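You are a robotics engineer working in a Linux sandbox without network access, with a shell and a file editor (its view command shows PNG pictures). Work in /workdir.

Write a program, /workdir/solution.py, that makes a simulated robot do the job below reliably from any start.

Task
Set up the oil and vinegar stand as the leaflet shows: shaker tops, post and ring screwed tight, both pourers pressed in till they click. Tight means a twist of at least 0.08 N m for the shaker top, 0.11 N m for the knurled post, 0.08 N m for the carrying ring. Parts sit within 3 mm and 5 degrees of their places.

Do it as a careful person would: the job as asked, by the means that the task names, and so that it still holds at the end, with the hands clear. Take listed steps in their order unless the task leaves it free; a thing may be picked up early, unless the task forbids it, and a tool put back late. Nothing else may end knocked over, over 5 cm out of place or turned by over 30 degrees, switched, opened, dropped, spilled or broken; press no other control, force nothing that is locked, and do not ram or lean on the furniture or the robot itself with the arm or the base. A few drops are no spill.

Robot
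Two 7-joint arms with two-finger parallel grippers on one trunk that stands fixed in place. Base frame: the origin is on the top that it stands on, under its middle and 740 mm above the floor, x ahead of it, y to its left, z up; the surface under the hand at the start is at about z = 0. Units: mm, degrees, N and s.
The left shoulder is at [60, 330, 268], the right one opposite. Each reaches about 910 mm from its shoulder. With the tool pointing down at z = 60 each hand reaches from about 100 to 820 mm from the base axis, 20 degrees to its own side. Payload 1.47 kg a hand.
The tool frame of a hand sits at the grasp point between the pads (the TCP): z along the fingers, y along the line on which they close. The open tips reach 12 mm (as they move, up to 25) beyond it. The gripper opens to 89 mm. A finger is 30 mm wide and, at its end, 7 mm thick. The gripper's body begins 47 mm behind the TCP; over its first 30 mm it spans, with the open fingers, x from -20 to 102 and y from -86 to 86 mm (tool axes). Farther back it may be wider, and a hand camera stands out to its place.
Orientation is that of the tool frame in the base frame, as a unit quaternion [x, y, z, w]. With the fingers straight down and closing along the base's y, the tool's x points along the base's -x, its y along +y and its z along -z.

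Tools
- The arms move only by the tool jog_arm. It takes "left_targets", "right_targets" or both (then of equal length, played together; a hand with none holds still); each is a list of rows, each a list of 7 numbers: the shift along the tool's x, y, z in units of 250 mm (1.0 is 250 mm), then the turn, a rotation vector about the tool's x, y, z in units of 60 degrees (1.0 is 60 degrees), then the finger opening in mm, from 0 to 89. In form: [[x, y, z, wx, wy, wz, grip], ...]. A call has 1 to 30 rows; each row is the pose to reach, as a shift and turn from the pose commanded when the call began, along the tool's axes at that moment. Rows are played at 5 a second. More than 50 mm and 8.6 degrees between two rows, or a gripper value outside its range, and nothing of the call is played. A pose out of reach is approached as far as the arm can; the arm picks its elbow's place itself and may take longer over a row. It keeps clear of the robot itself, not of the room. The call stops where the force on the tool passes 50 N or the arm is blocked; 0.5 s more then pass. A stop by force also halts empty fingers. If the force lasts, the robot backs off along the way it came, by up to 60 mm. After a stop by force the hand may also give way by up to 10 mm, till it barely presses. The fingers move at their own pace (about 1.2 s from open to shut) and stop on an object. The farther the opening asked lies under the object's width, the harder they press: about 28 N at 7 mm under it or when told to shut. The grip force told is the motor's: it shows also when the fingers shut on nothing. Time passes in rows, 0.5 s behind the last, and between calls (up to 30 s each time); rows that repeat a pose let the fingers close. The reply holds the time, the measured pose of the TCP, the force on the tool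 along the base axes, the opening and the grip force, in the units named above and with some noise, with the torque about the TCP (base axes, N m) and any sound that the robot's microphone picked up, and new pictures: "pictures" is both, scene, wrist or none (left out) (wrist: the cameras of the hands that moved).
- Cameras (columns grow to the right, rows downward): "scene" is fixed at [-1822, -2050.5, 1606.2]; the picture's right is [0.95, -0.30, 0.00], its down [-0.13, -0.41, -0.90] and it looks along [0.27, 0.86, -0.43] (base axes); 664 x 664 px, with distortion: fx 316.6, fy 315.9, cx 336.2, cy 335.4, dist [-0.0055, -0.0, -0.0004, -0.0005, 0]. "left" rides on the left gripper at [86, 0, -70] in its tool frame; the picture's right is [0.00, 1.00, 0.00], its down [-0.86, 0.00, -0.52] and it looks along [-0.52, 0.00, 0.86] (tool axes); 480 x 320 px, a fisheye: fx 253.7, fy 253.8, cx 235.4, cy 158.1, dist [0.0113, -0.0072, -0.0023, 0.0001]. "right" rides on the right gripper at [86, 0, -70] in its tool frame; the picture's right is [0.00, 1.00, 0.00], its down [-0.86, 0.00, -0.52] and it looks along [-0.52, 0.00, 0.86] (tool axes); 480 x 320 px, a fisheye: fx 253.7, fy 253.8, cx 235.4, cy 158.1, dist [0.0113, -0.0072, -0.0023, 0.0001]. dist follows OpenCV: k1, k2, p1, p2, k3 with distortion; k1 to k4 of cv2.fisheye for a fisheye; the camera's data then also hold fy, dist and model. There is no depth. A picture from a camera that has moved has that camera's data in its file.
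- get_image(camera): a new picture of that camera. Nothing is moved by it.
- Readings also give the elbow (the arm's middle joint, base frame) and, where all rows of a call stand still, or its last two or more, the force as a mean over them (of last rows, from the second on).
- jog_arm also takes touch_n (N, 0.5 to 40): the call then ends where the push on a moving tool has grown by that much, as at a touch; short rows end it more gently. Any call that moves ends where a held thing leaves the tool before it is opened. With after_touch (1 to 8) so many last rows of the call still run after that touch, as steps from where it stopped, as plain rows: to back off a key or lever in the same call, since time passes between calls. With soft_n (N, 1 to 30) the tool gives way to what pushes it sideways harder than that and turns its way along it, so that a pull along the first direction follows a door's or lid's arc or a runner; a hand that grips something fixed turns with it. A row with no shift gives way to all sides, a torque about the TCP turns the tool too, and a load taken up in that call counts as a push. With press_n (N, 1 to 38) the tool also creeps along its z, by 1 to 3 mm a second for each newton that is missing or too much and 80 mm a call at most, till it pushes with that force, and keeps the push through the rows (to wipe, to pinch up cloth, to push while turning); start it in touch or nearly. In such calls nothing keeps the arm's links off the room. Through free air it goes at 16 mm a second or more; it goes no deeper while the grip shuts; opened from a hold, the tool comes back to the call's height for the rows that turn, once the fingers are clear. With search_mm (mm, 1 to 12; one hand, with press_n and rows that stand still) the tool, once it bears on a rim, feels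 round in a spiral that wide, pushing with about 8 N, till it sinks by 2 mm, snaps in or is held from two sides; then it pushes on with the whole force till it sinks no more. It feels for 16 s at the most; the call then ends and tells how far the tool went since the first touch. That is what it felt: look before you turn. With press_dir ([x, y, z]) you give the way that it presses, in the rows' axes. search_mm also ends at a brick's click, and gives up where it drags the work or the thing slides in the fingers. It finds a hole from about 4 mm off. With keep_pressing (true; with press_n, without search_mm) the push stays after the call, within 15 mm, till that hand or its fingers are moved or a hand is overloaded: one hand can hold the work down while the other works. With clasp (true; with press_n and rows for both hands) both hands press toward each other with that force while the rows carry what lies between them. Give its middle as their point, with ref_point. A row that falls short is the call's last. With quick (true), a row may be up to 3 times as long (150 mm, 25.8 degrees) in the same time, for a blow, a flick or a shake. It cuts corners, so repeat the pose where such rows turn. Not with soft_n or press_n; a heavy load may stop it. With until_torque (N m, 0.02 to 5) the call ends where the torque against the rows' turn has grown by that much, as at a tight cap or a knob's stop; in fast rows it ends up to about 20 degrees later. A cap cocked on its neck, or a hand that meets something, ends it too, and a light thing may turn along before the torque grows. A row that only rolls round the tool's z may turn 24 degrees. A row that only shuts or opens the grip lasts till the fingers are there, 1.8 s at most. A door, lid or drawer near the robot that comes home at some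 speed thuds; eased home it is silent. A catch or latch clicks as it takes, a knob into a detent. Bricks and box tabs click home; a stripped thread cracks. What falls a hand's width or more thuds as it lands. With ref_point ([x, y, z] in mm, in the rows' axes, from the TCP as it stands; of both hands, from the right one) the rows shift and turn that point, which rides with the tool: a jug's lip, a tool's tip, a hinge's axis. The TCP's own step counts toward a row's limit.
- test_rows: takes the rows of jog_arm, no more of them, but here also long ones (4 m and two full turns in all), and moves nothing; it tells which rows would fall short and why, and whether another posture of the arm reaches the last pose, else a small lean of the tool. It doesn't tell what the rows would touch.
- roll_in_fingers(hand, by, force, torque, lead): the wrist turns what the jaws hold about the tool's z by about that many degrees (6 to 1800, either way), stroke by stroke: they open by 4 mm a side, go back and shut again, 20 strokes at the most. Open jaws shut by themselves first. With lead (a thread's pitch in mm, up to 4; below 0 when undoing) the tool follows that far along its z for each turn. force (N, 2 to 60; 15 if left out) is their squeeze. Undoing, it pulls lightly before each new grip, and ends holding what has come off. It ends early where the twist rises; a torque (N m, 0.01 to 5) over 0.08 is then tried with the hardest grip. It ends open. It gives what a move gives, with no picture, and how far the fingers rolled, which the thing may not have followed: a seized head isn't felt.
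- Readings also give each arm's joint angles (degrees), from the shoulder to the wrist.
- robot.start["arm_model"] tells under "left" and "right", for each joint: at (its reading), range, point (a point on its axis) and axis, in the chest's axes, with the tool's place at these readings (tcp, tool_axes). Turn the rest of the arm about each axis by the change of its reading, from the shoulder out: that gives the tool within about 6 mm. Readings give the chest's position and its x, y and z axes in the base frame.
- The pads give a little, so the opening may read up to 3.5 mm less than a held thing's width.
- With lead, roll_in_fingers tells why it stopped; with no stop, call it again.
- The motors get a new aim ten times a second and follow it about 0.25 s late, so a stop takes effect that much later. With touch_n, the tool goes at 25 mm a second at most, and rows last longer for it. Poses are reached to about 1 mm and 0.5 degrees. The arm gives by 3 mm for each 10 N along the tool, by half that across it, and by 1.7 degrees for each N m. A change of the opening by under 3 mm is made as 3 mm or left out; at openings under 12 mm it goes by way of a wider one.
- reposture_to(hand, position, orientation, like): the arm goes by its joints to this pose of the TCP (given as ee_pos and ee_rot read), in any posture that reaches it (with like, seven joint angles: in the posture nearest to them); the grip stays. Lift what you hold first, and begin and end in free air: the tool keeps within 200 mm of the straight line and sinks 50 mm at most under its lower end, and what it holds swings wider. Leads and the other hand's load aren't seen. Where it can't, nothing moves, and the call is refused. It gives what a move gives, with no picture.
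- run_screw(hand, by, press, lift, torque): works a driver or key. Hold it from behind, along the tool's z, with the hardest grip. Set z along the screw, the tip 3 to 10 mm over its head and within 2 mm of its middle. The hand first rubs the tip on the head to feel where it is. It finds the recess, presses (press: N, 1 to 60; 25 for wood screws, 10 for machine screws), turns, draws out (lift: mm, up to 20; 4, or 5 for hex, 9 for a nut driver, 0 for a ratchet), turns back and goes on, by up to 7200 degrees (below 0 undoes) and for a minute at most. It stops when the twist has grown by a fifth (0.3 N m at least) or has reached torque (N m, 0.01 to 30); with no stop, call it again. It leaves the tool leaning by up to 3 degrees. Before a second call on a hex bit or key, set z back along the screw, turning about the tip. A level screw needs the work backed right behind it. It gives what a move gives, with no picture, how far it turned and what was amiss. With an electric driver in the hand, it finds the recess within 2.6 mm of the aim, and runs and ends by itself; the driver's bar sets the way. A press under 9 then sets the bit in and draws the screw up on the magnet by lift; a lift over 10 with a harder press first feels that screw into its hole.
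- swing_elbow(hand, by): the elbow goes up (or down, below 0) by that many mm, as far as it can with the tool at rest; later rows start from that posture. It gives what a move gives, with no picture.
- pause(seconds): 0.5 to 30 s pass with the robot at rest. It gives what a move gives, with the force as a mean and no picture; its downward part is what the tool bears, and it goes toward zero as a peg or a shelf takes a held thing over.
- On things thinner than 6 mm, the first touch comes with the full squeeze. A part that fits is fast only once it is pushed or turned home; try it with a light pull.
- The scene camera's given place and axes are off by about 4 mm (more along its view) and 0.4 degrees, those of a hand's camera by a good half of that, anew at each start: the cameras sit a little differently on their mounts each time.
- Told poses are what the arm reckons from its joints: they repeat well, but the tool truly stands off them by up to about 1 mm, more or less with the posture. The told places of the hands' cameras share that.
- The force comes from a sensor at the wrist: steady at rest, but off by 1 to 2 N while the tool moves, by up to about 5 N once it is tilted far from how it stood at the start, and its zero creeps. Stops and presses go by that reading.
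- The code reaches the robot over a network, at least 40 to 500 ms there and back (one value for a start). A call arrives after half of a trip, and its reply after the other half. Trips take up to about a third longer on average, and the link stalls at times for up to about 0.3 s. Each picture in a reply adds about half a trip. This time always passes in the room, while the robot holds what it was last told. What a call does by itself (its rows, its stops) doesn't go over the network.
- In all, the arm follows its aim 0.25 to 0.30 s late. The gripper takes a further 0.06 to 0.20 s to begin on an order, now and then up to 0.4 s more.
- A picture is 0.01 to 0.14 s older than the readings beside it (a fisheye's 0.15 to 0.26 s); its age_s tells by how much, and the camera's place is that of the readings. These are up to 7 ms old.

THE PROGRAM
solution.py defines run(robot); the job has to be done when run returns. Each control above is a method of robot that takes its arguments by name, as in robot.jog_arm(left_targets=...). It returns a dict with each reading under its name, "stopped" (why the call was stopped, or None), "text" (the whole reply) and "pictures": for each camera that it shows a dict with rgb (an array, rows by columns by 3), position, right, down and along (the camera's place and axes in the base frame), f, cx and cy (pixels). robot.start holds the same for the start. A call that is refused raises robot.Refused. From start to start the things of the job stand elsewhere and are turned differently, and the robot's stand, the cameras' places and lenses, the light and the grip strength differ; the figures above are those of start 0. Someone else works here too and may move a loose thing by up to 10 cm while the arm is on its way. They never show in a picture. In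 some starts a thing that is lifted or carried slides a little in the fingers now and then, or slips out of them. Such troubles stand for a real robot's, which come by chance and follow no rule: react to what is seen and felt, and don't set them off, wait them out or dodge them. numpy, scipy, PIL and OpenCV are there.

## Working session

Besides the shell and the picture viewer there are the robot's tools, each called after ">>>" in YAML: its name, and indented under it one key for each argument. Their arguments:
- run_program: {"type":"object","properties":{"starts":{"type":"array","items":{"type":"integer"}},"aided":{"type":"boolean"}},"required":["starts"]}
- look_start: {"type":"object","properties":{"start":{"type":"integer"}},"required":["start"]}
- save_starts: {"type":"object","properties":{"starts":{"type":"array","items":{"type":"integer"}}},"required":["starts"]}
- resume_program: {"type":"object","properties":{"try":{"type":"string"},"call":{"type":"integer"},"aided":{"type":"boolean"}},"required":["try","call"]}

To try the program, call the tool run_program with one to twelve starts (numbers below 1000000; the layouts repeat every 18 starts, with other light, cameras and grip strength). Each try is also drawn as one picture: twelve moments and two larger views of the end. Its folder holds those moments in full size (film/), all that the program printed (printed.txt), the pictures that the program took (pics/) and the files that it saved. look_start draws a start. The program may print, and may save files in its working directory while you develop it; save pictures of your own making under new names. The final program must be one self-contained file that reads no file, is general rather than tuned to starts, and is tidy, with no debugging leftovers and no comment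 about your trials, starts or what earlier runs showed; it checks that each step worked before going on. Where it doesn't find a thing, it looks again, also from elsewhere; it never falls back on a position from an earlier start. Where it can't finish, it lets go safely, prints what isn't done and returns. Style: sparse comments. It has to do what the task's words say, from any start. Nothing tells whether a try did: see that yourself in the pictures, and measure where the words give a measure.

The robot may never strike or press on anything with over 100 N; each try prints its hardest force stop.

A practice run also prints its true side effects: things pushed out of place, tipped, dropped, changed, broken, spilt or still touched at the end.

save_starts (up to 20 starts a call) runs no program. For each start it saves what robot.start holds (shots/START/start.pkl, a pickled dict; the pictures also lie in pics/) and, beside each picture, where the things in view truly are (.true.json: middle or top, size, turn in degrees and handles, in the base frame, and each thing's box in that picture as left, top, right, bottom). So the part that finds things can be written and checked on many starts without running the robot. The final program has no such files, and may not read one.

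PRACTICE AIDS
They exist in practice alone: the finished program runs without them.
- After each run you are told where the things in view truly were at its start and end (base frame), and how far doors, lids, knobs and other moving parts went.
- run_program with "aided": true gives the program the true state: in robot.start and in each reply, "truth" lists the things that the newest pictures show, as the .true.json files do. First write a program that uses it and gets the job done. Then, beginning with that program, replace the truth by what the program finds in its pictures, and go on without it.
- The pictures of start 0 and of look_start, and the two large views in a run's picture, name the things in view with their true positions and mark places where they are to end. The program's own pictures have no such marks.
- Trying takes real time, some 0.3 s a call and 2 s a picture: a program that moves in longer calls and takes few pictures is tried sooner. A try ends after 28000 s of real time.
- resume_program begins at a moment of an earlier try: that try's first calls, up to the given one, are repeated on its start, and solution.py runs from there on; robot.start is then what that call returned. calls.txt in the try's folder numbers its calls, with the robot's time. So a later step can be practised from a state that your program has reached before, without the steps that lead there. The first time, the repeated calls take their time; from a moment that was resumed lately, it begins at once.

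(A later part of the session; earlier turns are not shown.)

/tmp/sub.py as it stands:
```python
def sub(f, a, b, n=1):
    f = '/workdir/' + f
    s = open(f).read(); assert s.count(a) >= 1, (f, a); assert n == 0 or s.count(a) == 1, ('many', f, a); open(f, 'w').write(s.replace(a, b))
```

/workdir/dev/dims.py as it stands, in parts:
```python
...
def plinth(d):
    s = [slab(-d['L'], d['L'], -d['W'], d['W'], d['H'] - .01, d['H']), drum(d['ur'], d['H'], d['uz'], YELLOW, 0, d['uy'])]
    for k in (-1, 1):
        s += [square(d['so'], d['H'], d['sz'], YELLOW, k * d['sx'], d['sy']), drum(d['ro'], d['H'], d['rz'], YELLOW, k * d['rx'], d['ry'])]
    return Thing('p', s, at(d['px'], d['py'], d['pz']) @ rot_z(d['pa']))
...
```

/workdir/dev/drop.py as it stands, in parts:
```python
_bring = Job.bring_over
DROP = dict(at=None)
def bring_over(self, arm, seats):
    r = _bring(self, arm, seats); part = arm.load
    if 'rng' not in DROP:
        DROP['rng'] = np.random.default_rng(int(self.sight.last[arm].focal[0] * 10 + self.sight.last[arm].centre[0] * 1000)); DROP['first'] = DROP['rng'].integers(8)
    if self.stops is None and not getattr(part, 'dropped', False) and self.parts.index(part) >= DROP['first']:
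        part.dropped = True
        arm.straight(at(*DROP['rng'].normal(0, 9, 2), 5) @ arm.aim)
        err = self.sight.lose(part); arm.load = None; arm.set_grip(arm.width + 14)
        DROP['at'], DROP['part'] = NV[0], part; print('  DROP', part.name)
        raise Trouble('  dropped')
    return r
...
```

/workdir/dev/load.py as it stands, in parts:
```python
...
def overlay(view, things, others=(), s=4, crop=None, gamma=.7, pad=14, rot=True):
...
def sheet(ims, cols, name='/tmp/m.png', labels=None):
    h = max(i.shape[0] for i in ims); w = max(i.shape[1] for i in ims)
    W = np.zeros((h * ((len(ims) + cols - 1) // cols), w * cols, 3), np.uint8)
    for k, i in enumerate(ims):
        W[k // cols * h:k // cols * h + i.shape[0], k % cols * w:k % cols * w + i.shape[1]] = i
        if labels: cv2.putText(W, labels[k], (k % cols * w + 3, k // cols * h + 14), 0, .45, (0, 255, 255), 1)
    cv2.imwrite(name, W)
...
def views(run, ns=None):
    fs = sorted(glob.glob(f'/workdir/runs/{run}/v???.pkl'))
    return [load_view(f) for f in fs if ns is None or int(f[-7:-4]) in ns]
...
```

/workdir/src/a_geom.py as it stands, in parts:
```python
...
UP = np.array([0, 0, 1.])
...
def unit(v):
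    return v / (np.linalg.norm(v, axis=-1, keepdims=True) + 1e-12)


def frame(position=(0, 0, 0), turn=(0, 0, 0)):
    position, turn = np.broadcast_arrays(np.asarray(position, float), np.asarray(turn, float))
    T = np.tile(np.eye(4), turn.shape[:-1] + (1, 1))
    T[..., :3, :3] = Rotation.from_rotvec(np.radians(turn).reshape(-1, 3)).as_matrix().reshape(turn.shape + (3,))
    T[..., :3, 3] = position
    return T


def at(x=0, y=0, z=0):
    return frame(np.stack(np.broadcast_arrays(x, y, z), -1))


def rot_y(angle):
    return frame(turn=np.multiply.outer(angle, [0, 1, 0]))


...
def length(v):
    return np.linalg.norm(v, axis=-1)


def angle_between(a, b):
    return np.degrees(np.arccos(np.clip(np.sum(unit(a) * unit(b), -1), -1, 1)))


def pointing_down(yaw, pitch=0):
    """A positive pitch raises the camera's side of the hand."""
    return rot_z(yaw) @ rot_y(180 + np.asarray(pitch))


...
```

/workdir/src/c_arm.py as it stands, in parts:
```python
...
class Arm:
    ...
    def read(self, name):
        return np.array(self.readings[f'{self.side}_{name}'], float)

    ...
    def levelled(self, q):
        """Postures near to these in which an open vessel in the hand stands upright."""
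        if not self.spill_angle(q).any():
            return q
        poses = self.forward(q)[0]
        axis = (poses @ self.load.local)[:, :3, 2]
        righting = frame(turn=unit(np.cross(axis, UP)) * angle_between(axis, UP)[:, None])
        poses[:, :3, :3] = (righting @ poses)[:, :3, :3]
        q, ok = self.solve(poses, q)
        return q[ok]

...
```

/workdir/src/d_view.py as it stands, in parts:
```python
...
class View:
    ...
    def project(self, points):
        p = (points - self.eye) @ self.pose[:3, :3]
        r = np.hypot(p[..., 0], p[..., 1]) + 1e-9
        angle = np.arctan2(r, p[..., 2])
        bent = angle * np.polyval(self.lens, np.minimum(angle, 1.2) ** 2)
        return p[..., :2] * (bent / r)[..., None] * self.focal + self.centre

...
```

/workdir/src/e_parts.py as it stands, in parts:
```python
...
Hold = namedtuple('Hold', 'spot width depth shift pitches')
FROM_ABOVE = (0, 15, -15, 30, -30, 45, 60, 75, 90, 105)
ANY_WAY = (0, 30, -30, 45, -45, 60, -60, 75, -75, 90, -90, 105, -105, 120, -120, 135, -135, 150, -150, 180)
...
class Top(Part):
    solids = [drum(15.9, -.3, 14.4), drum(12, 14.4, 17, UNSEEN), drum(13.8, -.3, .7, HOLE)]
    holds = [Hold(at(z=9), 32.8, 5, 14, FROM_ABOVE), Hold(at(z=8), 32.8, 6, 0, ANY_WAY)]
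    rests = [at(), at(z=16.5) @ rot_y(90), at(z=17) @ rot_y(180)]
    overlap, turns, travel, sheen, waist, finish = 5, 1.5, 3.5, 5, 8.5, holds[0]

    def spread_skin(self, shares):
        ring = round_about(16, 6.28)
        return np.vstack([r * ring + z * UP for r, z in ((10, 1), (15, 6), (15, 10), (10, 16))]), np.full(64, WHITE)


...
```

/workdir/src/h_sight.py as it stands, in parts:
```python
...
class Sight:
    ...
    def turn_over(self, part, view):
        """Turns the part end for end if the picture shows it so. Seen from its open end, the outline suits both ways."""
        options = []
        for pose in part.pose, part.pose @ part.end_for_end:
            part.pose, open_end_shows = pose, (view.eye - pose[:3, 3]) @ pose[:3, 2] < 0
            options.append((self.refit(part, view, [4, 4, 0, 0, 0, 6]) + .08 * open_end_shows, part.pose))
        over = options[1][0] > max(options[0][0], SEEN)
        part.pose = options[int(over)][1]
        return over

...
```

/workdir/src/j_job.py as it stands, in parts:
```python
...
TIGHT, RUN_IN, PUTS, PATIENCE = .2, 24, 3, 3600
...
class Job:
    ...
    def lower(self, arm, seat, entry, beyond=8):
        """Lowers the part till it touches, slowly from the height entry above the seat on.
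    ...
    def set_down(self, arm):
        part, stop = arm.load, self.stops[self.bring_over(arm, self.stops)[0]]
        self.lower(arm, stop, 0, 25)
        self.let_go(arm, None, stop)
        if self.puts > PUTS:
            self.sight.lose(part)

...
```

```bash
cd /workdir && cat dev/c84.py dev/setup.py dev/load.py dev/refinds.py dev/grid.py; for r in 062_start1 062_start4 062_start5; do echo == $r; cat runs/$r/printed.txt | cut -c1-200 | tail -12; done
```

```text
exec(open('/workdir/dev/setup.py').read())
def case84():
    job, v = setup('061_start84', 1); cell, sight = job.cell, job.sight
    mounts = {}
    for w in views('060_start84', range(1, 12)): mounts[w.d['side']] = (inv(told_pose(w.d['picture'])) @ w.pose, inv(told_pose(w.d['picture'])) @ w.d['tcp'])
    fs = sorted((f for f in glob.glob('/workdir/runs/059_start84/pics/*.png') if 'scene' not in f), key=lambda f: int(os.path.basename(f).split('_')[0]))[10:-2]
    def get(i):
        f = fs[i]; j = json.load(open(f.replace('.png', '.json'))); j['rgb'] = cv2.imread(f)[..., ::-1]
        side = 'left' if 'left' in f else 'right'; arm = cell.arms[side == 'right']; tcp = told_pose(j) @ mounts[side][1]
        blockers = [Thing('hand', hand_solids(88.7), tcp), cell.trunk]
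        for each in cell.arms:
            c, r = each.balls(arm.solve(tcp)[0] if each is arm else each.parked[None], 88)
            s = [drum(r, z - r, z + r, WHITE, x, y) for (x, y, z), r in zip(c[0], r)]
            blockers.append(Thing('arm', s[:12] if each is arm else s, at()))
        return View(j, told_pose(j) @ mounts[side][0], blockers)
    part = job.parts[0]; part.handled = True; part.last_seen = np.array([265, -96, 90.])
    return job, part, get, len(fs)
exec(open('/workdir/dev/restudy.py').read().split("if __name__")[0])
def setup(run, n):
    job = job_for(int(run.split('start')[-1])); cell = job.cell
    v = views(run, [n])[0]
    for t, (_, P, h) in zip(cell.things, v.d['things']): t.pose = P
    for t, (_, P, h) in zip(cell.things, v.d['things']):
        if h not in (None, 'left', 'right') and P is not None: t.ride_on(t.base)
    cell.set_table(cell.things[0].pose)
    return job, v
import glob, pickle, json, time, sys, os
for _f in sorted(glob.glob('/workdir/src/*.py')): exec(compile(open(_f).read(), _f, 'exec'))
np.set_printoptions(precision=2, suppress=True, linewidth=200)
def overlay(view, things, others=(), s=4, crop=None, gamma=.7, pad=14, rot=True):
    im = (255 * (np.clip(np.exp(view.image / 130) - 30, 0, 255) / 255) ** gamma).astype(np.uint8)[..., ::-1]
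    im = cv2.resize(im, None, fx=s, fy=s, interpolation=cv2.INTER_CUBIC); allp = []
    for t in things:
        P = view.visible_edges(t, [o for o in others if o is not t])
        if not len(P): continue
        uv, n, c = view.across_edges(t.pose, P, 3); off, st = nearest_edge(c); allp.append(uv)
        for p, o, k in zip(uv, off, st):
            cv2.circle(im, tuple(np.rint((p + .5) * s - .5).astype(int).tolist()), 1, (0, 255, 0) if abs(o) < 1 and k > 7 else (0, 0, 255), -1)
    if crop and allp:
        uv = np.vstack(allp); c = (uv.min(0) + uv.max(0)) / 2; h = max((uv.max(0) - uv.min(0)) / 2) + pad
        M = np.array([[crop / (2 * h * s), 0, -(c[0] - h) * crop / (2 * h)], [0, crop / (2 * h * s), -(c[1] - h) * crop / (2 * h)]])
        im = cv2.warpAffine(im, M, (crop, crop))
    elif crop: im = cv2.resize(im, (crop, crop))
    return np.ascontiguousarray(im[::-1, ::-1]) if rot else im
def sheet(ims, cols, name='/tmp/m.png', labels=None):
    h = max(i.shape[0] for i in ims); w = max(i.shape[1] for i in ims)
    W = np.zeros((h * ((len(ims) + cols - 1) // cols), w * cols, 3), np.uint8)
    for k, i in enumerate(ims):
        W[k // cols * h:k // cols * h + i.shape[0], k % cols * w:k % cols * w + i.shape[1]] = i
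        if labels: cv2.putText(W, labels[k], (k % cols * w + 3, k // cols * h + 14), 0, .45, (0, 255, 255), 1)
    cv2.imwrite(name, W)
def load_view(f):
    d = pickle.load(open(f, 'rb')); p = dict(d['picture']); p['rgb'] = cv2.imdecode(p['rgb'], 1)
    if int(f.split('runs/')[-1][:3]) <= 32: d['pose'] = d['tcp'] @ at(-.55, .3, -.8) @ inv(d['tcp']) @ d['pose']
    v = View(p, d['pose'], [Thing(n, s, P) for n, s, P in d['blockers']]); v.d = d; v.truth = d['truth']; return v
def make(name):
    col = [c for k, c in (('pepper', BLACK), ('oil', GREEN), ('vinegar', RED), ('', WHITE)) if k in name][0]
    if 'ouzo' in name: return None
    for k, c in (('shaker top', Top), ('shaker', Shaker), ('bottle', Bottle), ('post', Post), ('ring', Ring), ('pourer', Pourer)):
        if k in name: return c(name, None, None, col)
    if 'leaflet' in name: return Leaflet(name, Leaflet.solids)
    for k, c in (('plinth', PLINTH), ('block', Block.solids)):
        if k in name: return Thing(name, c)
def believed(v):
    out = []
    for n, P, h in v.d['things']:
        if P is not None: t = make(n); t.pose = P; out.append(t)
    return out
def views(run, ns=None):
    fs = sorted(glob.glob(f'/workdir/runs/{run}/v???.pkl'))
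    return [load_view(f) for f in fs if ns is None or int(f[-7:-4]) in ns]
COL = np.array([[255, 255, 255], [160, 0, 160], [0, 200, 0], [0, 0, 255], [0, 255, 255], [0, 120, 255], [110, 50, 0]])
def paint(e, things=(), s=1):
    im = (2 * e.maps.clip(0) @ COL + 60 * (e.maps == 0).all(-1, keepdims=True)).clip(0, 255).astype(np.uint8); im = cv2.resize(im, None, fx=s, fy=s)
    for t in things:
        for p, k in zip(e.view.project(apply(t.pose, t.skin)), t.skin_kinds): cv2.circle(im, tuple(np.rint(p * s).clip(-9, 9999).astype(int).tolist()), 1, (255, 255, 0) if k == TABLE else (255, 0, 255), -1)
    return im
exec(open('/workdir/dev/refind.py').read().split("if __name__ == '__main__':\n    vs")[0])
for r in sys.argv[1:]:
  for d in sorted(glob.glob(f'/workdir/runs/{r}*')):
    if not os.path.exists(d + '/log.txt'): continue
    V = [l.split() for l in open(d + '/log.txt') if l.startswith('VIEW')]; why = {int(l[1]): l[2] for l in V}
    first = min([n for n in why if why[n] == 'pick'], default=999)
    for a in sorted(why):
        if a > first and why[a] == 'search' and why[a - 1] != 'search':
            b = a
            while why.get(b + 1) == 'search' and b < a + 11: b += 1
            if b > a: replay(os.path.basename(d), a, b, 'x', True)
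exec(open('/workdir/dev/load.py').read())
ims=[];lab=[]
for a in sys.argv[1:]:
    r,n=a.split(':')
    for v in views(r,[int(k) for k in n.split(',')]):
        ims.append(overlay(v,[],s=1,rot=False)); lab.append(a)
sheet(ims,3,labels=lab)
== 062_start1
19 refound shaker top 2 0.69 [228.8 -34.5  16.5] 90.0 truth [226.0, -36.0, 15.0] 51.0 136 err [2.8 1.5 1.5]
24 refound shaker top 2 0.77 [220.6 -39.    8.6] 180.0 truth [217.0, -40.0, 9.0] 18.0 180 err [ 3.6  1.  -0.4]
26 RECOVERED shaker top 12
39 refound shaker top 2 0.6 [ 327.5 -153.4   74. ] 7.0 truth [355.0, -137.0, 46.0] -18.0 141 err [-27.5 -16.4  28. ]
39 BAD FIND shaker top 0.6 [ 327.5 -153.4   74. ] truth [355.0, -137.0, 46.0] -18.0 141 err [-27.5 -16.4  28. ]
51 refound shaker top 11 0.61 [ 332.3 -155.9   71.3] 7.0 truth [354.0, -137.0, 45.0] -19.0 131 err [-21.7 -18.9  26.3]
51 BAD FIND shaker top 0.61 [ 332.3 -155.9   71.3] truth [354.0, -137.0, 45.0] -19.0 131 err [-21.7 -18.9  26.3]
64 refound shaker top 12 0.61 [ 330.3 -159.1   67.8] 14.0 truth [354.0, -137.0, 45.0] -19.0 131 err [-23.7 -22.1  22.8]
64 BAD FIND shaker top 0.61 [ 330.3 -159.1   67.8] truth [354.0, -137.0, 45.0] -19.0 131 err [-23.7 -22.1  22.8]
70 refound shaker top 4 0.67 [ 127.3 -410.7   13.1] 150.0 truth [265.0, -96.0, 77.0] -71.0 0 err [-137.7 -314.7  -63.9]
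70 BAD FIND shaker top 0.67 [ 127.3 -410.7   13.1] truth [265.0, -96.0, 77.0] -71.0 0 err [-137.7 -314.7  -63.9]
70 GIVE UP shaker top [([354.0, -137.0, 45.0], 131), ([265.0, -96.0, 77.0], 0)]
== 062_start4
30 BAD FIND shaker top 0.63 [ 259.6 -162.9   77.2] truth [200.0, -106.0, 59.0] -140.0 64 err [ 59.6 -56.9  18.2]
38 reposture_to was refused: it found no way there; nothing moved
41 refound shaker top 8 0.64 [ 264.3 -161.4   70.4] 3.0 truth [200.0, -106.0, 59.0] -140.0 64 err [ 64.3 -55.4  11.4]
41 BAD FIND shaker top 0.64 [ 264.3 -161.4   70.4] truth [200.0, -106.0, 59.0] -140.0 64 err [ 64.3 -55.4  11.4]
46 refound shaker top 4 0.65 [ 258.  -164.4   70.1] 3.0 truth [200.0, -106.0, 59.0] -139.0 64 err [ 58.  -58.4  11.1]
46 BAD FIND shaker top 0.65 [ 258.  -164.4   70.1] truth [200.0, -106.0, 59.0] -139.0 64 err [ 58.  -58.4  11.1]
55 refound shaker top 5 0.62 [ 259.9 -162.6   69.7] 4.0 truth [200.0, -106.0, 59.0] -139.0 64 err [ 59.9 -56.6  10.7]
55 BAD FIND shaker top 0.62 [ 259.9 -162.6   69.7] truth [200.0, -106.0, 59.0] -139.0 64 err [ 59.9 -56.6  10.7]
57 the pepper shaker is not seen in its place
58 the pepper shaker is not seen in its place
59 the pepper shaker is not seen in its place
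61 GIVE UP shaker top [([214.0, -68.0, 46.0], 128), ([200.0, -106.0, 59.0], 64)]
== 062_start5
15 refound shaker top 2 0.91 [229.8 -51.5   8.4] 0.0 truth [229.0, -51.0, 9.0] 38.0 0 err [ 0.8 -0.5 -0.6]
17 RECOVERED shaker top 4
24 refound shaker top 2 0.62 [ 369.4 -201.3   74. ] 4.0 truth [380.0, -145.0, 36.0] 64.0 135 err [-10.6 -56.3  38. ]
24 BAD FIND shaker top 0.62 [ 369.4 -201.3   74. ] truth [380.0, -145.0, 36.0] 64.0 135 err [-10.6 -56.3  38. ]
46 refound shaker top 18 0.62 [ 150.4 -435.4   14.8] 148.0 truth [300.0, -132.0, 77.0] 164.0 0 err [-149.6 -303.4  -62.2]
46 BAD FIND shaker top 0.62 [ 150.4 -435.4   14.8] truth [300.0, -132.0, 77.0] 164.0 0 err [-149.6 -303.4  -62.2]
55 GIVE UP shaker top [([300.0, -132.0, 77.0], 0), ([380.0, -145.0, 36.0], 135)]
```

```bash
cd /workdir && export OMP_NUM_THREADS=1 && cat > /tmp/tv.py <<'E'
exec(open('/workdir/dev/load.py').read())
ims=[];lab=[]
for run,ns,c in (('062_start1',[38,39,41,42,43,44],[354,-137,45]),('062_start4',[29,30,34,35,36,37],[205,-90,55]),('062_start5',[23,24,29,30,31,32],[380,-145,36])):
    for v,n in zip(views(run,ns),ns):
        im=overlay(v,[],s=4,rot=False); u=v.project(np.array(c,float))*4
        M=np.array([[1,0,130-u[0]],[0,1,130-u[1]]]); ims.append(cv2.warpAffine(im,M,(260,260))); lab.append(f"{run[4:]}:{n} {length(v.eye-c):.0f}")
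sheet(ims,6,labels=lab)
E
python /tmp/tv.py; cat dev/refind.py | head -40
```

```text
# refind.py RUN FIRST LAST KEY : replay a search for one lost part
exec(open('/workdir/dev/restudy.py').read().split("if __name__")[0])
def replay(run, a, b, key, quiet=False):
    job = job_for(int(run.split('start')[-1])); cell, sight = job.cell, job.sight
    vs = views(run, range(a, b + 1)); state = vs[0].d['things']
    for t, (n, P, h) in zip(cell.things, state):
        t.pose = P
    for t, (n, P, h) in zip(cell.things, state):
        if h not in (None, 'left', 'right') and P is not None: t.ride_on(t.base)
    cell.set_table(cell.things[0].pose)
    lost = [t for t in cell.things if t.pose is None]
    for t in lost: t.handled = True
    _v = Sight.verify
    def verify(self, thing, pose, ev, lean):
        r = _v(self, thing, pose, ev, lean); mid = apply(r[1], (thing.low + thing.high)[None] / 2)[0]
        if key in thing.name and not quiet: print('  verify', len(self.evidence), int(lean), round(r[0], 2), mid.round(), r[1][:3, 2])
        return r
    sight.verify = lambda *a: verify(sight, *a)
    for i, v in enumerate(vs):
        v.evidence = Evidence(v, cell.found()); sight.study(v)
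        if all(t.pose is not None for t in lost): break
    for t in lost:
        ts = [(x['centre'], x['yaw'], x['tilt']) for v in vs for x in v.truth if t.name in x['name']]
        if t.pose is None: print(run, a, t.name, 'MISSING', ts[:1])
        else: x = min(ts, key=lambda x: length(x[0] - t.middle), default=(0, 0, 0)); print(run, a, t.name, '@', i + 1, 'err %.0f' % length(x[0] - t.middle), 'tilt %.0f' % angle_between(t.pose[:3, 2], UP), 'heading %.0f' % np.degrees(np.arctan2(-t.pose[1, 2], -t.pose[0, 2])), x)
    return vs, lost, cell
if __name__ == '__main__':
    vs, lost, cell = replay(sys.argv[1], int(sys.argv[2]), int(sys.argv[3]), sys.argv[4])
    sheet([im for v in vs[:3] for im in [overlay(v, [t for t in lost if t.pose is not None], cell.found(), s=1, rot=False)]] + [paint(v.evidence) for v in vs[:2]], 3)
```

View /tmp/m.png

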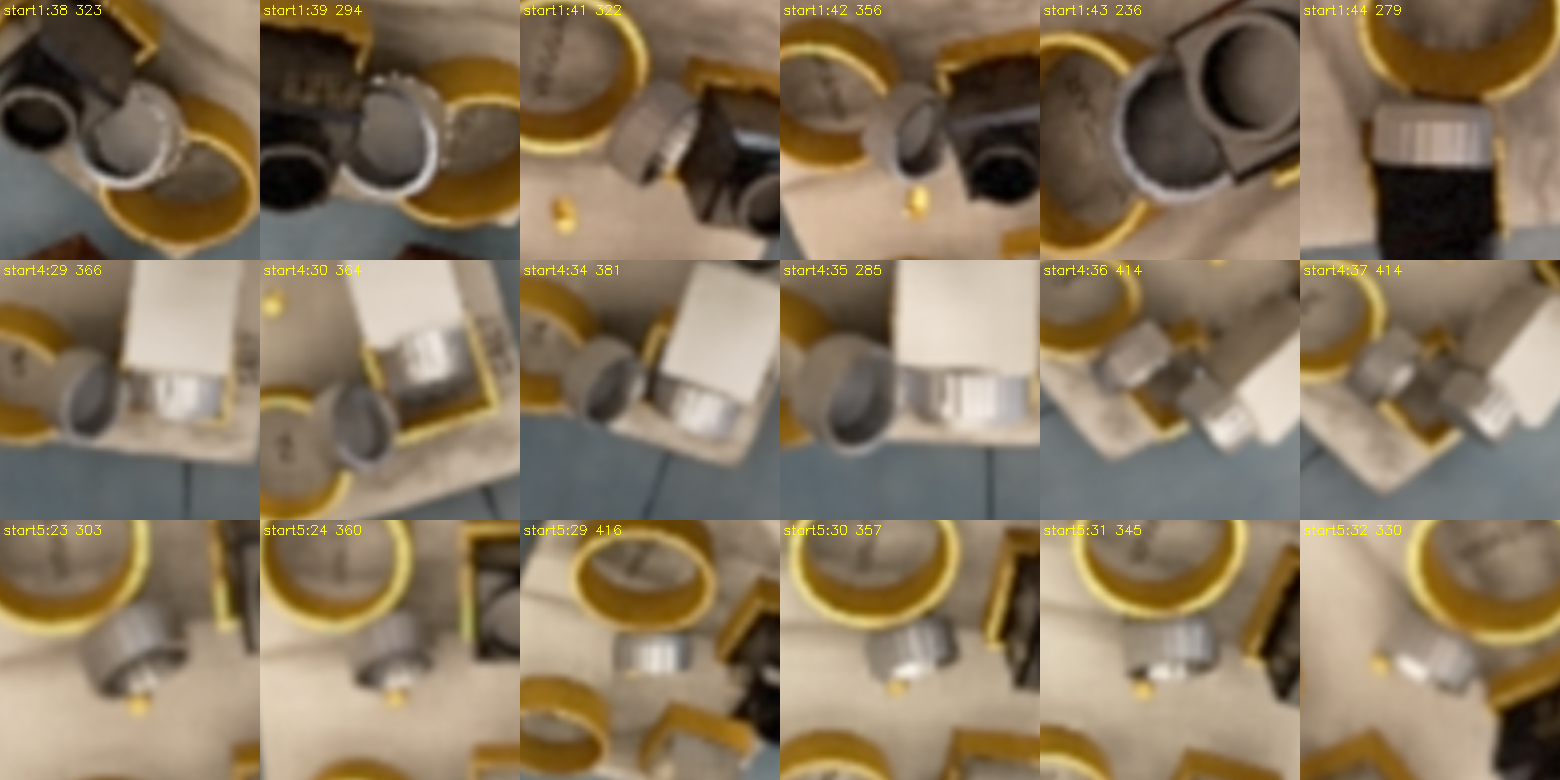

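```bash
cd /workdir && python - <<'E'
exec(open('/tmp/sub.py').read())
sub('src/e_parts.py', """    holds = [Hold(at(z=9), 32.8, 5, 14, FROM_ABOVE), Hold(at(z=8), 32.8, 6, 0, ANY_WAY)]
    rests = [at(), at(z=16.5) @ rot_y(90), at(z=17) @ rot_y(180)]""",
"""    holds = [Hold(at(z=9), 32.8, 5, 14, FROM_ABOVE), Hold(at(z=8), 32.8, 6, 0, (*ANY_WAY[:11], 110, -110, 160, -160, 180))]
    rests = [at(), at(z=16.5) @ rot_y(91), at(z=17) @ rot_y(180)]  # on its side it is on the brink of toppling""")
sub('src/a_geom.py', '''def pointing_down(''', '''def righting(axis):
    """The shortest turn that makes the axis point up."""
    return frame(turn=unit(np.cross(axis, UP)) * angle_between(axis, UP)[..., None])


def pointing_down(''')
sub('src/c_arm.py', """        axis = (poses @ self.load.local)[:, :3, 2]
        righting = frame(turn=unit(np.cross(axis, UP)) * angle_between(axis, UP)[:, None])
        poses[:, :3, :3] = (righting @ poses)[:, :3, :3]
""", """        poses[:, :3, :3] = (righting((poses @ self.load.local)[:, :3, 2]) @ poses)[:, :3, :3]
""")
sub('src/h_sight.py', """        options = []
        for pose in part.pose, part.pose @ part.end_for_end:""", """        options, axis = [], part.pose[:3, 2]
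        if abs(axis[2]) > .97:
            part.pose = frame(part.middle) @ righting(axis * axis[2]) @ frame(-part.middle) @ part.pose
        for pose in part.pose, part.pose @ part.end_for_end:""")
sub('src/j_job.py', """        self.lower(arm, stop, 0, 25)
""", """        if self.puts <= PUTS:
            part.local = arm.grasp
        self.lower(arm, stop, 0, 25)
""")
s=open('dev/drop.py').read()
a=s.index("        DROP['rng'] ="); b=s.index('\n',a)
s=s[:a]+"        DROP['rng'] = np.random.default_rng(int(abs(self.plinth.pose[0, 3] * 100))); DROP['first'] = FIRST[DROP['rng'].integers(len(FIRST))]"+s[b:]
s=s.replace("DROP = dict(at=None)","DROP = dict(at=None); FIRST = [4, 5, 6, 8]")
open('dev/drop.py','w').write(s)
E
cat dev/cap.py; dev/build.sh aid cap drop
```

```text
CAP = 110
1877 solution.py
```

>>> run_program:
  starts: [6,7,8,9,10,11]
  aided: true

```text
start 6: the program ran to its end; ended at 203 s after 133 calls; force stops 0; side effects: none; picture: runs/066_start6/film.png
truly, at the start (base frame, mm): salt shaker middle [97.0, -135.0, 29.0], turned -69.0 degrees; pepper shaker middle [227.0, 134.0, 29.0], turned 38.0 degrees; oil bottle middle [145.0, 26.0, 58.0], turned 18.0 degrees; vinegar bottle middle [372.0, 33.0, 58.0], turned -17.0 degrees; shaker top middle [200.0, -208.0, 9.0], turned -53.0 degrees; shaker top middle [525.0, -121.0, 9.0], turned -27.0 degrees; knurled post middle [427.0, -236.0, 75.0], turned -44.0 degrees; carrying ring middle [371.0, -319.0, 7.0], turned 155.0 degrees; pourer middle [605.0, -236.0, 11.0], turned 30.0 degrees; pourer middle [670.0, -324.0, 11.0], turned 146.0 degrees; leaflet middle [497.0, 158.0, 133.0], turned -48.0 degrees; marble plinth middle [322.0, -103.0, 20.0], turned -45.0 degrees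; fittings block middle [470.0, -278.0, 10.0], turned -44.0 degrees
truly, at the end (base frame, mm): salt shaker middle [264.0, -96.0, 49.0], turned -44.0 degrees; pepper shaker middle [329.0, -160.0, 49.0], turned 45.0 degrees; oil bottle middle [145.0, 26.0, 58.0], turned 18.0 degrees; vinegar bottle middle [372.0, 33.0, 58.0], turned -17.0 degrees; shaker top middle [391.0, -192.0, 17.0], turned -179.0 degrees; shaker top middle [264.0, -96.0, 77.0], turned 164.0 degrees; knurled post middle [427.0, -236.0, 75.0], turned -44.0 degrees; carrying ring middle [371.0, -319.0, 7.0], turned 155.0 degrees; pourer middle [605.0, -236.0, 11.0], turned 30.0 degrees; pourer middle [670.0, -324.0, 11.0], turned 146.0 degrees; marble plinth middle [322.0, -103.0, 20.0], turned -45.0 degrees; fittings block middle [470.0, -278.0, 10.0], turned -44.0 degrees; leaflet middle [497.0, 158.0, 133.0], turned -48.0 degrees
23 in advance
    self.put(part.host) if self.stops is None else self.set_down(part.host)
    ~~~~~~~~^^^^^^^^^^^
  File "solution.py", line 1550, in put
    self.check_seated(arm, part)
    ~~~~~~~~~~~~~~~~~^^^^^^^^^^^
  File "solution.py", line 1553, in check_seated
    view, meant = self.sight.look(arm), part.local
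                  ~~~~~~~~~~~~~~~^^^^^
  File "solution.py", line 1866, in look
    return _look(self, arm)
  File "solution.py", line 1190, in look
    arm.call('pause', seconds=.5)
    ~~~~~~~~^^^^^^^^^^^^^^^^^^^^^
  File "solution.py", line 1757, in call
    if NC[0] > CAP: raise RuntimeError('call cap')
                    ^^^^^^^^^^^^^^^^^^^^^^^^^^^^^^
RuntimeError: call cap

start 7: the program ran to its end; ended at 201 s after 129 calls; force stops 0; side effects: none; picture: runs/066_start7/film.png
truly, at the start (base frame, mm): salt shaker middle [92.0, -86.0, 29.0], turned 29.0 degrees; pepper shaker middle [277.0, 121.0, 29.0], turned 132.0 degrees; oil bottle middle [386.0, 30.0, 58.0], turned -44.0 degrees; vinegar bottle middle [52.0, 106.0, 58.0], turned 43.0 degrees; shaker top middle [139.0, -131.0, 9.0], turned 121.0 degrees; shaker top middle [184.0, -194.0, 9.0], turned 24.0 degrees; knurled post middle [394.0, -156.0, 75.0], turned -54.0 degrees; carrying ring middle [527.0, -49.0, 7.0], turned -97.0 degrees; pourer middle [268.0, -263.0, 11.0], turned -170.0 degrees; pourer middle [442.0, -14.0, 11.0], turned -48.0 degrees; leaflet middle [383.0, 239.0, 133.0], turned -42.0 degrees; fittings block middle [430.0, -204.0, 10.0], turned -54.0 degrees; marble plinth middle [251.0, -32.0, 20.0], turned -45.0 degrees
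truly, at the end (base frame, mm): salt shaker middle [194.0, -26.0, 49.0], turned 44.0 degrees; pepper shaker middle [258.0, -89.0, 49.0], turned 135.0 degrees; oil bottle middle [386.0, 30.0, 58.0], turned -44.0 degrees; vinegar bottle middle [52.0, 106.0, 58.0], turned 43.0 degrees; shaker top middle [194.0, -26.0, 77.0], turned -63.0 degrees; shaker top middle [258.0, -89.0, 77.0], turned -165.0 degrees; knurled post middle [394.0, -156.0, 75.0], turned -54.0 degrees; carrying ring middle [527.0, -49.0, 7.0], turned -97.0 degrees; pourer middle [268.0, -263.0, 11.0], turned -170.0 degrees; pourer middle [442.0, -14.0, 11.0], turned -48.0 degrees; marble plinth middle [251.0, -32.0, 20.0], turned -45.0 degrees; fittings block middle [430.0, -204.0, 10.0], turned -54.0 degrees; leaflet middle [383.0, 239.0, 133.0], turned -42.0 degrees
19 HOVER))
    ~~~~~~~~~~~~^^^^^^^^^^^^^^^^^^^^^^^^
  File "solution.py", line 470, in straight
    return self.follow(between(self.aim, pose, step, 5), hold, **options)
           ~~~~~~~~~~~^^^^^^^^^^^^^^^^^^^^^^^^^^^^^^^^^^^^^^^^^^^^^^^^^^^
  File "solution.py", line 464, in follow
    reply = self.jog(poses[start:start + 26], hold if start + 26 >= len(poses) else 0, **options)
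  File "solution.py", line 453, in jog
    reply = self.call('jog_arm', pictures='none', **{f'{self.side}_targets': rows + rows[-1:] * hold}, **options)
  File "solution.py", line 1757, in call
    if NC[0] > CAP: raise RuntimeError('call cap')
                    ^^^^^^^^^^^^^^^^^^^^^^^^^^^^^^
RuntimeError: call cap

start 8: the program ran to its end; ended at 202 s after 128 calls; force stops 0; side effects: none; picture: runs/066_start8/film.png
truly, at the start (base frame, mm): salt shaker middle [199.0, 226.0, 29.0], turned 98.0 degrees; pepper shaker middle [171.0, -161.0, 29.0], turned 32.0 degrees; oil bottle middle [77.0, -105.0, 58.0], turned -68.0 degrees; vinegar bottle middle [101.0, 138.0, 58.0], turned 40.0 degrees; shaker top middle [394.0, 13.0, 9.0], turned -156.0 degrees; shaker top middle [544.0, -281.0, 9.0], turned -104.0 degrees; knurled post middle [415.0, -117.0, 75.0], turned -45.0 degrees; carrying ring middle [333.0, -223.0, 7.0], turned -67.0 degrees; pourer middle [485.0, -94.0, 11.0], turned -42.0 degrees; pourer middle [416.0, -201.0, 11.0], turned -37.0 degrees; leaflet middle [545.0, 126.0, 133.0], turned -58.0 degrees; fittings block middle [457.0, -159.0, 10.0], turned -45.0 degrees; marble plinth middle [251.0, -32.0, 20.0], turned -45.0 degrees
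truly, at the end (base frame, mm): salt shaker middle [194.0, -25.0, 49.0], turned 136.0 degrees; pepper shaker middle [257.0, -90.0, 49.0], turned 45.0 degrees; oil bottle middle [77.0, -105.0, 58.0], turned -68.0 degrees; vinegar bottle middle [101.0, 138.0, 58.0], turned 40.0 degrees; shaker top middle [194.0, -25.0, 77.0], turned 15.0 degrees; shaker top middle [257.0, -90.0, 80.0], turned -25.0 degrees; knurled post middle [415.0, -117.0, 75.0], turned -45.0 degrees; carrying ring middle [333.0, -223.0, 7.0], turned -67.0 degrees; pourer middle [485.0, -94.0, 11.0], turned -42.0 degrees; pourer middle [416.0, -201.0, 11.0], turned -37.0 degrees; marble plinth middle [251.0, -32.0, 20.0], turned -45.0 degrees; fittings block middle [457.0, -159.0, 10.0], turned -45.0 degrees; leaflet middle [545.0, 126.0, 133.0], turned -58.0 degrees
18 in advance
    self.put(part.host) if self.stops is None else self.set_down(part.host)
    ~~~~~~~~^^^^^^^^^^^
  File "solution.py", line 1550, in put
    self.check_seated(arm, part)
    ~~~~~~~~~~~~~~~~~^^^^^^^^^^^
  File "solution.py", line 1553, in check_seated
    view, meant = self.sight.look(arm), part.local
                  ~~~~~~~~~~~~~~~^^^^^
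  File "solution.py", line 1866, in look
    return _look(self, arm)
  File "solution.py", line 1190, in look
    arm.call('pause', seconds=.5)
    ~~~~~~~~^^^^^^^^^^^^^^^^^^^^^
  File "solution.py", line 1757, in call
    if NC[0] > CAP: raise RuntimeError('call cap')
                    ^^^^^^^^^^^^^^^^^^^^^^^^^^^^^^
RuntimeError: call cap

start 9: the program ran to its end; ended at 266 s after 130 calls; force stops 0; side effects: none; picture: runs/066_start9/film.png
truly, at the start (base frame, mm): salt shaker middle [285.0, 72.0, 29.0], turned -176.0 degrees; pepper shaker middle [263.0, -248.0, 29.0], turned -161.0 degrees; oil bottle middle [78.0, 80.0, 58.0], turned -126.0 degrees; vinegar bottle middle [439.0, -7.0, 58.0], turned 26.0 degrees; shaker top middle [185.0, -172.0, 9.0], turned -144.0 degrees; shaker top middle [481.0, -475.0, 9.0], turned 1.0 degrees; knurled post middle [509.0, -219.0, 75.0], turned -45.0 degrees; carrying ring middle [413.0, -378.0, 7.0], turned -17.0 degrees; pourer middle [673.0, -133.0, 11.0], turned -68.0 degrees; pourer middle [575.0, -449.0, 11.0], turned -42.0 degrees; leaflet middle [532.0, 175.0, 133.0], turned -55.0 degrees; marble plinth middle [357.0, -138.0, 20.0], turned -45.0 degrees; fittings block middle [552.0, -262.0, 10.0], turned -45.0 degrees
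truly, at the end (base frame, mm): salt shaker middle [300.0, -131.0, 49.0], turned 135.0 degrees; pepper shaker middle [363.0, -196.0, 49.0], turned -135.0 degrees; oil bottle middle [78.0, 80.0, 58.0], turned -126.0 degrees; vinegar bottle middle [439.0, -7.0, 58.0], turned 26.0 degrees; shaker top middle [300.0, -131.0, 77.0], turned 41.0 degrees; shaker top middle [363.0, -196.0, 80.0], turned 28.0 degrees; knurled post middle [509.0, -219.0, 75.0], turned -45.0 degrees; carrying ring middle [413.0, -378.0, 7.0], turned -17.0 degrees; pourer middle [673.0, -133.0, 11.0], turned -68.0 degrees; pourer middle [575.0, -449.0, 11.0], turned -42.0 degrees; marble plinth middle [357.0, -138.0, 20.0], turned -45.0 degrees; fittings block middle [552.0, -262.0, 10.0], turned -45.0 degrees; leaflet middle [532.0, 175.0, 133.0], turned -55.0 degrees
20 HOVER))
    ~~~~~~~~~~~~^^^^^^^^^^^^^^^^^^^^^^^^
  File "solution.py", line 470, in straight
    return self.follow(between(self.aim, pose, step, 5), hold, **options)
           ~~~~~~~~~~~^^^^^^^^^^^^^^^^^^^^^^^^^^^^^^^^^^^^^^^^^^^^^^^^^^^
  File "solution.py", line 464, in follow
    reply = self.jog(poses[start:start + 26], hold if start + 26 >= len(poses) else 0, **options)
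  File "solution.py", line 453, in jog
    reply = self.call('jog_arm', pictures='none', **{f'{self.side}_targets': rows + rows[-1:] * hold}, **options)
  File "solution.py", line 1757, in call
    if NC[0] > CAP: raise RuntimeError('call cap')
                    ^^^^^^^^^^^^^^^^^^^^^^^^^^^^^^
RuntimeError: call cap

start 10: the program ran to its end; ended at 207 s after 133 calls; force stops 0; side effects: none; picture: runs/066_start10/film.png
truly, at the start (base frame, mm): salt shaker middle [380.0, 238.0, 29.0], turned 57.0 degrees; pepper shaker middle [378.0, 174.0, 29.0], turned -9.0 degrees; oil bottle middle [182.0, 106.0, 58.0], turned -152.0 degrees; vinegar bottle middle [455.0, -26.0, 58.0], turned -63.0 degrees; shaker top middle [183.0, -311.0, 9.0], turned -91.0 degrees; shaker top middle [386.0, -230.0, 9.0], turned 155.0 degrees; knurled post middle [290.0, -259.0, 75.0], turned -86.0 degrees; carrying ring middle [160.0, -128.0, 7.0], turned -135.0 degrees; pourer middle [491.0, -430.0, 11.0], turned 135.0 degrees; pourer middle [438.0, -123.0, 11.0], turned -177.0 degrees; leaflet middle [620.0, -136.0, 133.0], turned -93.0 degrees; marble plinth middle [305.0, -50.0, 20.0], turned -90.0 degrees; fittings block middle [294.0, -319.0, 10.0], turned -86.0 degrees; water glass middle [695.0, -570.0, 45.0], turned -65.0 degrees
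truly, at the end (base frame, mm): salt shaker middle [269.0, -5.0, 49.0], turned 89.0 degrees; pepper shaker middle [269.0, -95.0, 49.0], turned 0.0 degrees; oil bottle middle [182.0, 106.0, 58.0], turned -152.0 degrees; vinegar bottle middle [455.0, -26.0, 58.0], turned -63.0 degrees; shaker top middle [183.0, -311.0, 9.0], turned -91.0 degrees; shaker top middle [269.0, -5.0, 77.0], turned 47.0 degrees; knurled post middle [290.0, -259.0, 75.0], turned -86.0 degrees; carrying ring middle [160.0, -128.0, 7.0], turned -135.0 degrees; pourer middle [491.0, -430.0, 11.0], turned 135.0 degrees; pourer middle [438.0, -123.0, 11.0], turned -177.0 degrees; leaflet middle [620.0, -136.0, 133.0], turned -93.0 degrees; fittings block middle [294.0, -319.0, 10.0], turned -86.0 degrees
23 py", line 1456, in pick
    cell.take_turn(arm, plan.joints)
    ~~~~~~~~~~~~~~^^^^^^^^^^^^^^^^^^
  File "solution.py", line 890, in take_turn
    self.travel(other, other.parked)
    ~~~~~~~~~~~^^^^^^^^^^^^^^^^^^^^^
  File "solution.py", line 874, in travel
    arm.repose(stop)
    ~~~~~~~~~~^^^^^^
  File "solution.py", line 483, in repose
    reply = self.call('reposture_to', hand=self.side, position=pose[:3, 3].tolist(), like=q.tolist(),
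                      orientation=Rotation.from_matrix(pose[:3, :3]).as_quat().tolist())
  File "solution.py", line 1757, in call
    if NC[0] > CAP: raise RuntimeError('call cap')
                    ^^^^^^^^^^^^^^^^^^^^^^^^^^^^^^
RuntimeError: call cap

start 11: the program ran to its end; ended at 210 s after 129 calls; force stops 0; side effects: ladoxydo salt top is still touched; picture: runs/066_start11/film.png
truly, at the start (base frame, mm): salt shaker middle [127.0, 136.0, 29.0], turned 157.0 degrees; pepper shaker middle [72.0, 63.0, 29.0], turned -20.0 degrees; oil bottle middle [79.0, -131.0, 58.0], turned 11.0 degrees; vinegar bottle middle [159.0, 243.0, 58.0], turned 97.0 degrees; shaker top middle [523.0, -286.0, 9.0], turned 39.0 degrees; shaker top middle [282.0, -245.0, 9.0], turned -124.0 degrees; knurled post middle [403.0, -113.0, 75.0], turned -45.0 degrees; carrying ring middle [182.0, -162.0, 7.0], turned 18.0 degrees; pourer middle [393.0, -319.0, 11.0], turned -139.0 degrees; pourer middle [317.0, 66.0, 11.0], turned -91.0 degrees; leaflet middle [541.0, 104.0, 133.0], turned -43.0 degrees; fittings block middle [446.0, -155.0, 10.0], turned -45.0 degrees; marble plinth middle [251.0, -32.0, 20.0], turned -45.0 degrees
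truly, at the end (base frame, mm): salt shaker middle [194.0, -25.0, 49.0], turned 136.0 degrees; pepper shaker middle [257.0, -88.0, 49.0], turned -45.0 degrees; oil bottle middle [79.0, -131.0, 58.0], turned 11.0 degrees; vinegar bottle middle [159.0, 243.0, 58.0], turned 97.0 degrees; shaker top middle [257.0, -88.0, 78.0], turned 90.0 degrees; shaker top middle [194.0, -25.0, 77.0], turned 103.0 degrees; knurled post middle [403.0, -113.0, 75.0], turned -45.0 degrees; carrying ring middle [182.0, -162.0, 7.0], turned 18.0 degrees; pourer middle [393.0, -319.0, 11.0], turned -139.0 degrees; pourer middle [317.0, 66.0, 11.0], turned -91.0 degrees; marble plinth middle [251.0, -32.0, 20.0], turned -45.0 degrees; fittings block middle [446.0, -155.0, 10.0], turned -45.0 degrees; leaflet middle [541.0, 104.0, 133.0], turned -43.0 degrees
19 elf.screw(part) if part.turns else self.press(part)
    ~~~~~~~~~~^^^^^^
  File "solution.py", line 1814, in screw
    try: _screw(self, part)
         ~~~~~~^^^^^^^^^^^^
  File "solution.py", line 1619, in screw
    arm.set_grip(opening)
    ~~~~~~~~~~~~^^^^^^^^^
  File "solution.py", line 478, in set_grip
    return self.jog(self.aim[None])
           ~~~~~~~~^^^^^^^^^^^^^^^^
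  File "solution.py", line 453, in jog
    reply = self.call('jog_arm', pictures='none', **{f'{self.side}_targets': rows + rows[-1:] * hold}, **options)
  File "solution.py", line 1757, in call
    if NC[0] > CAP: raise RuntimeError('call cap')
                    ^^^^^^^^^^^^^^^^^^^^^^^^^^^^^^
RuntimeError: call cap
```

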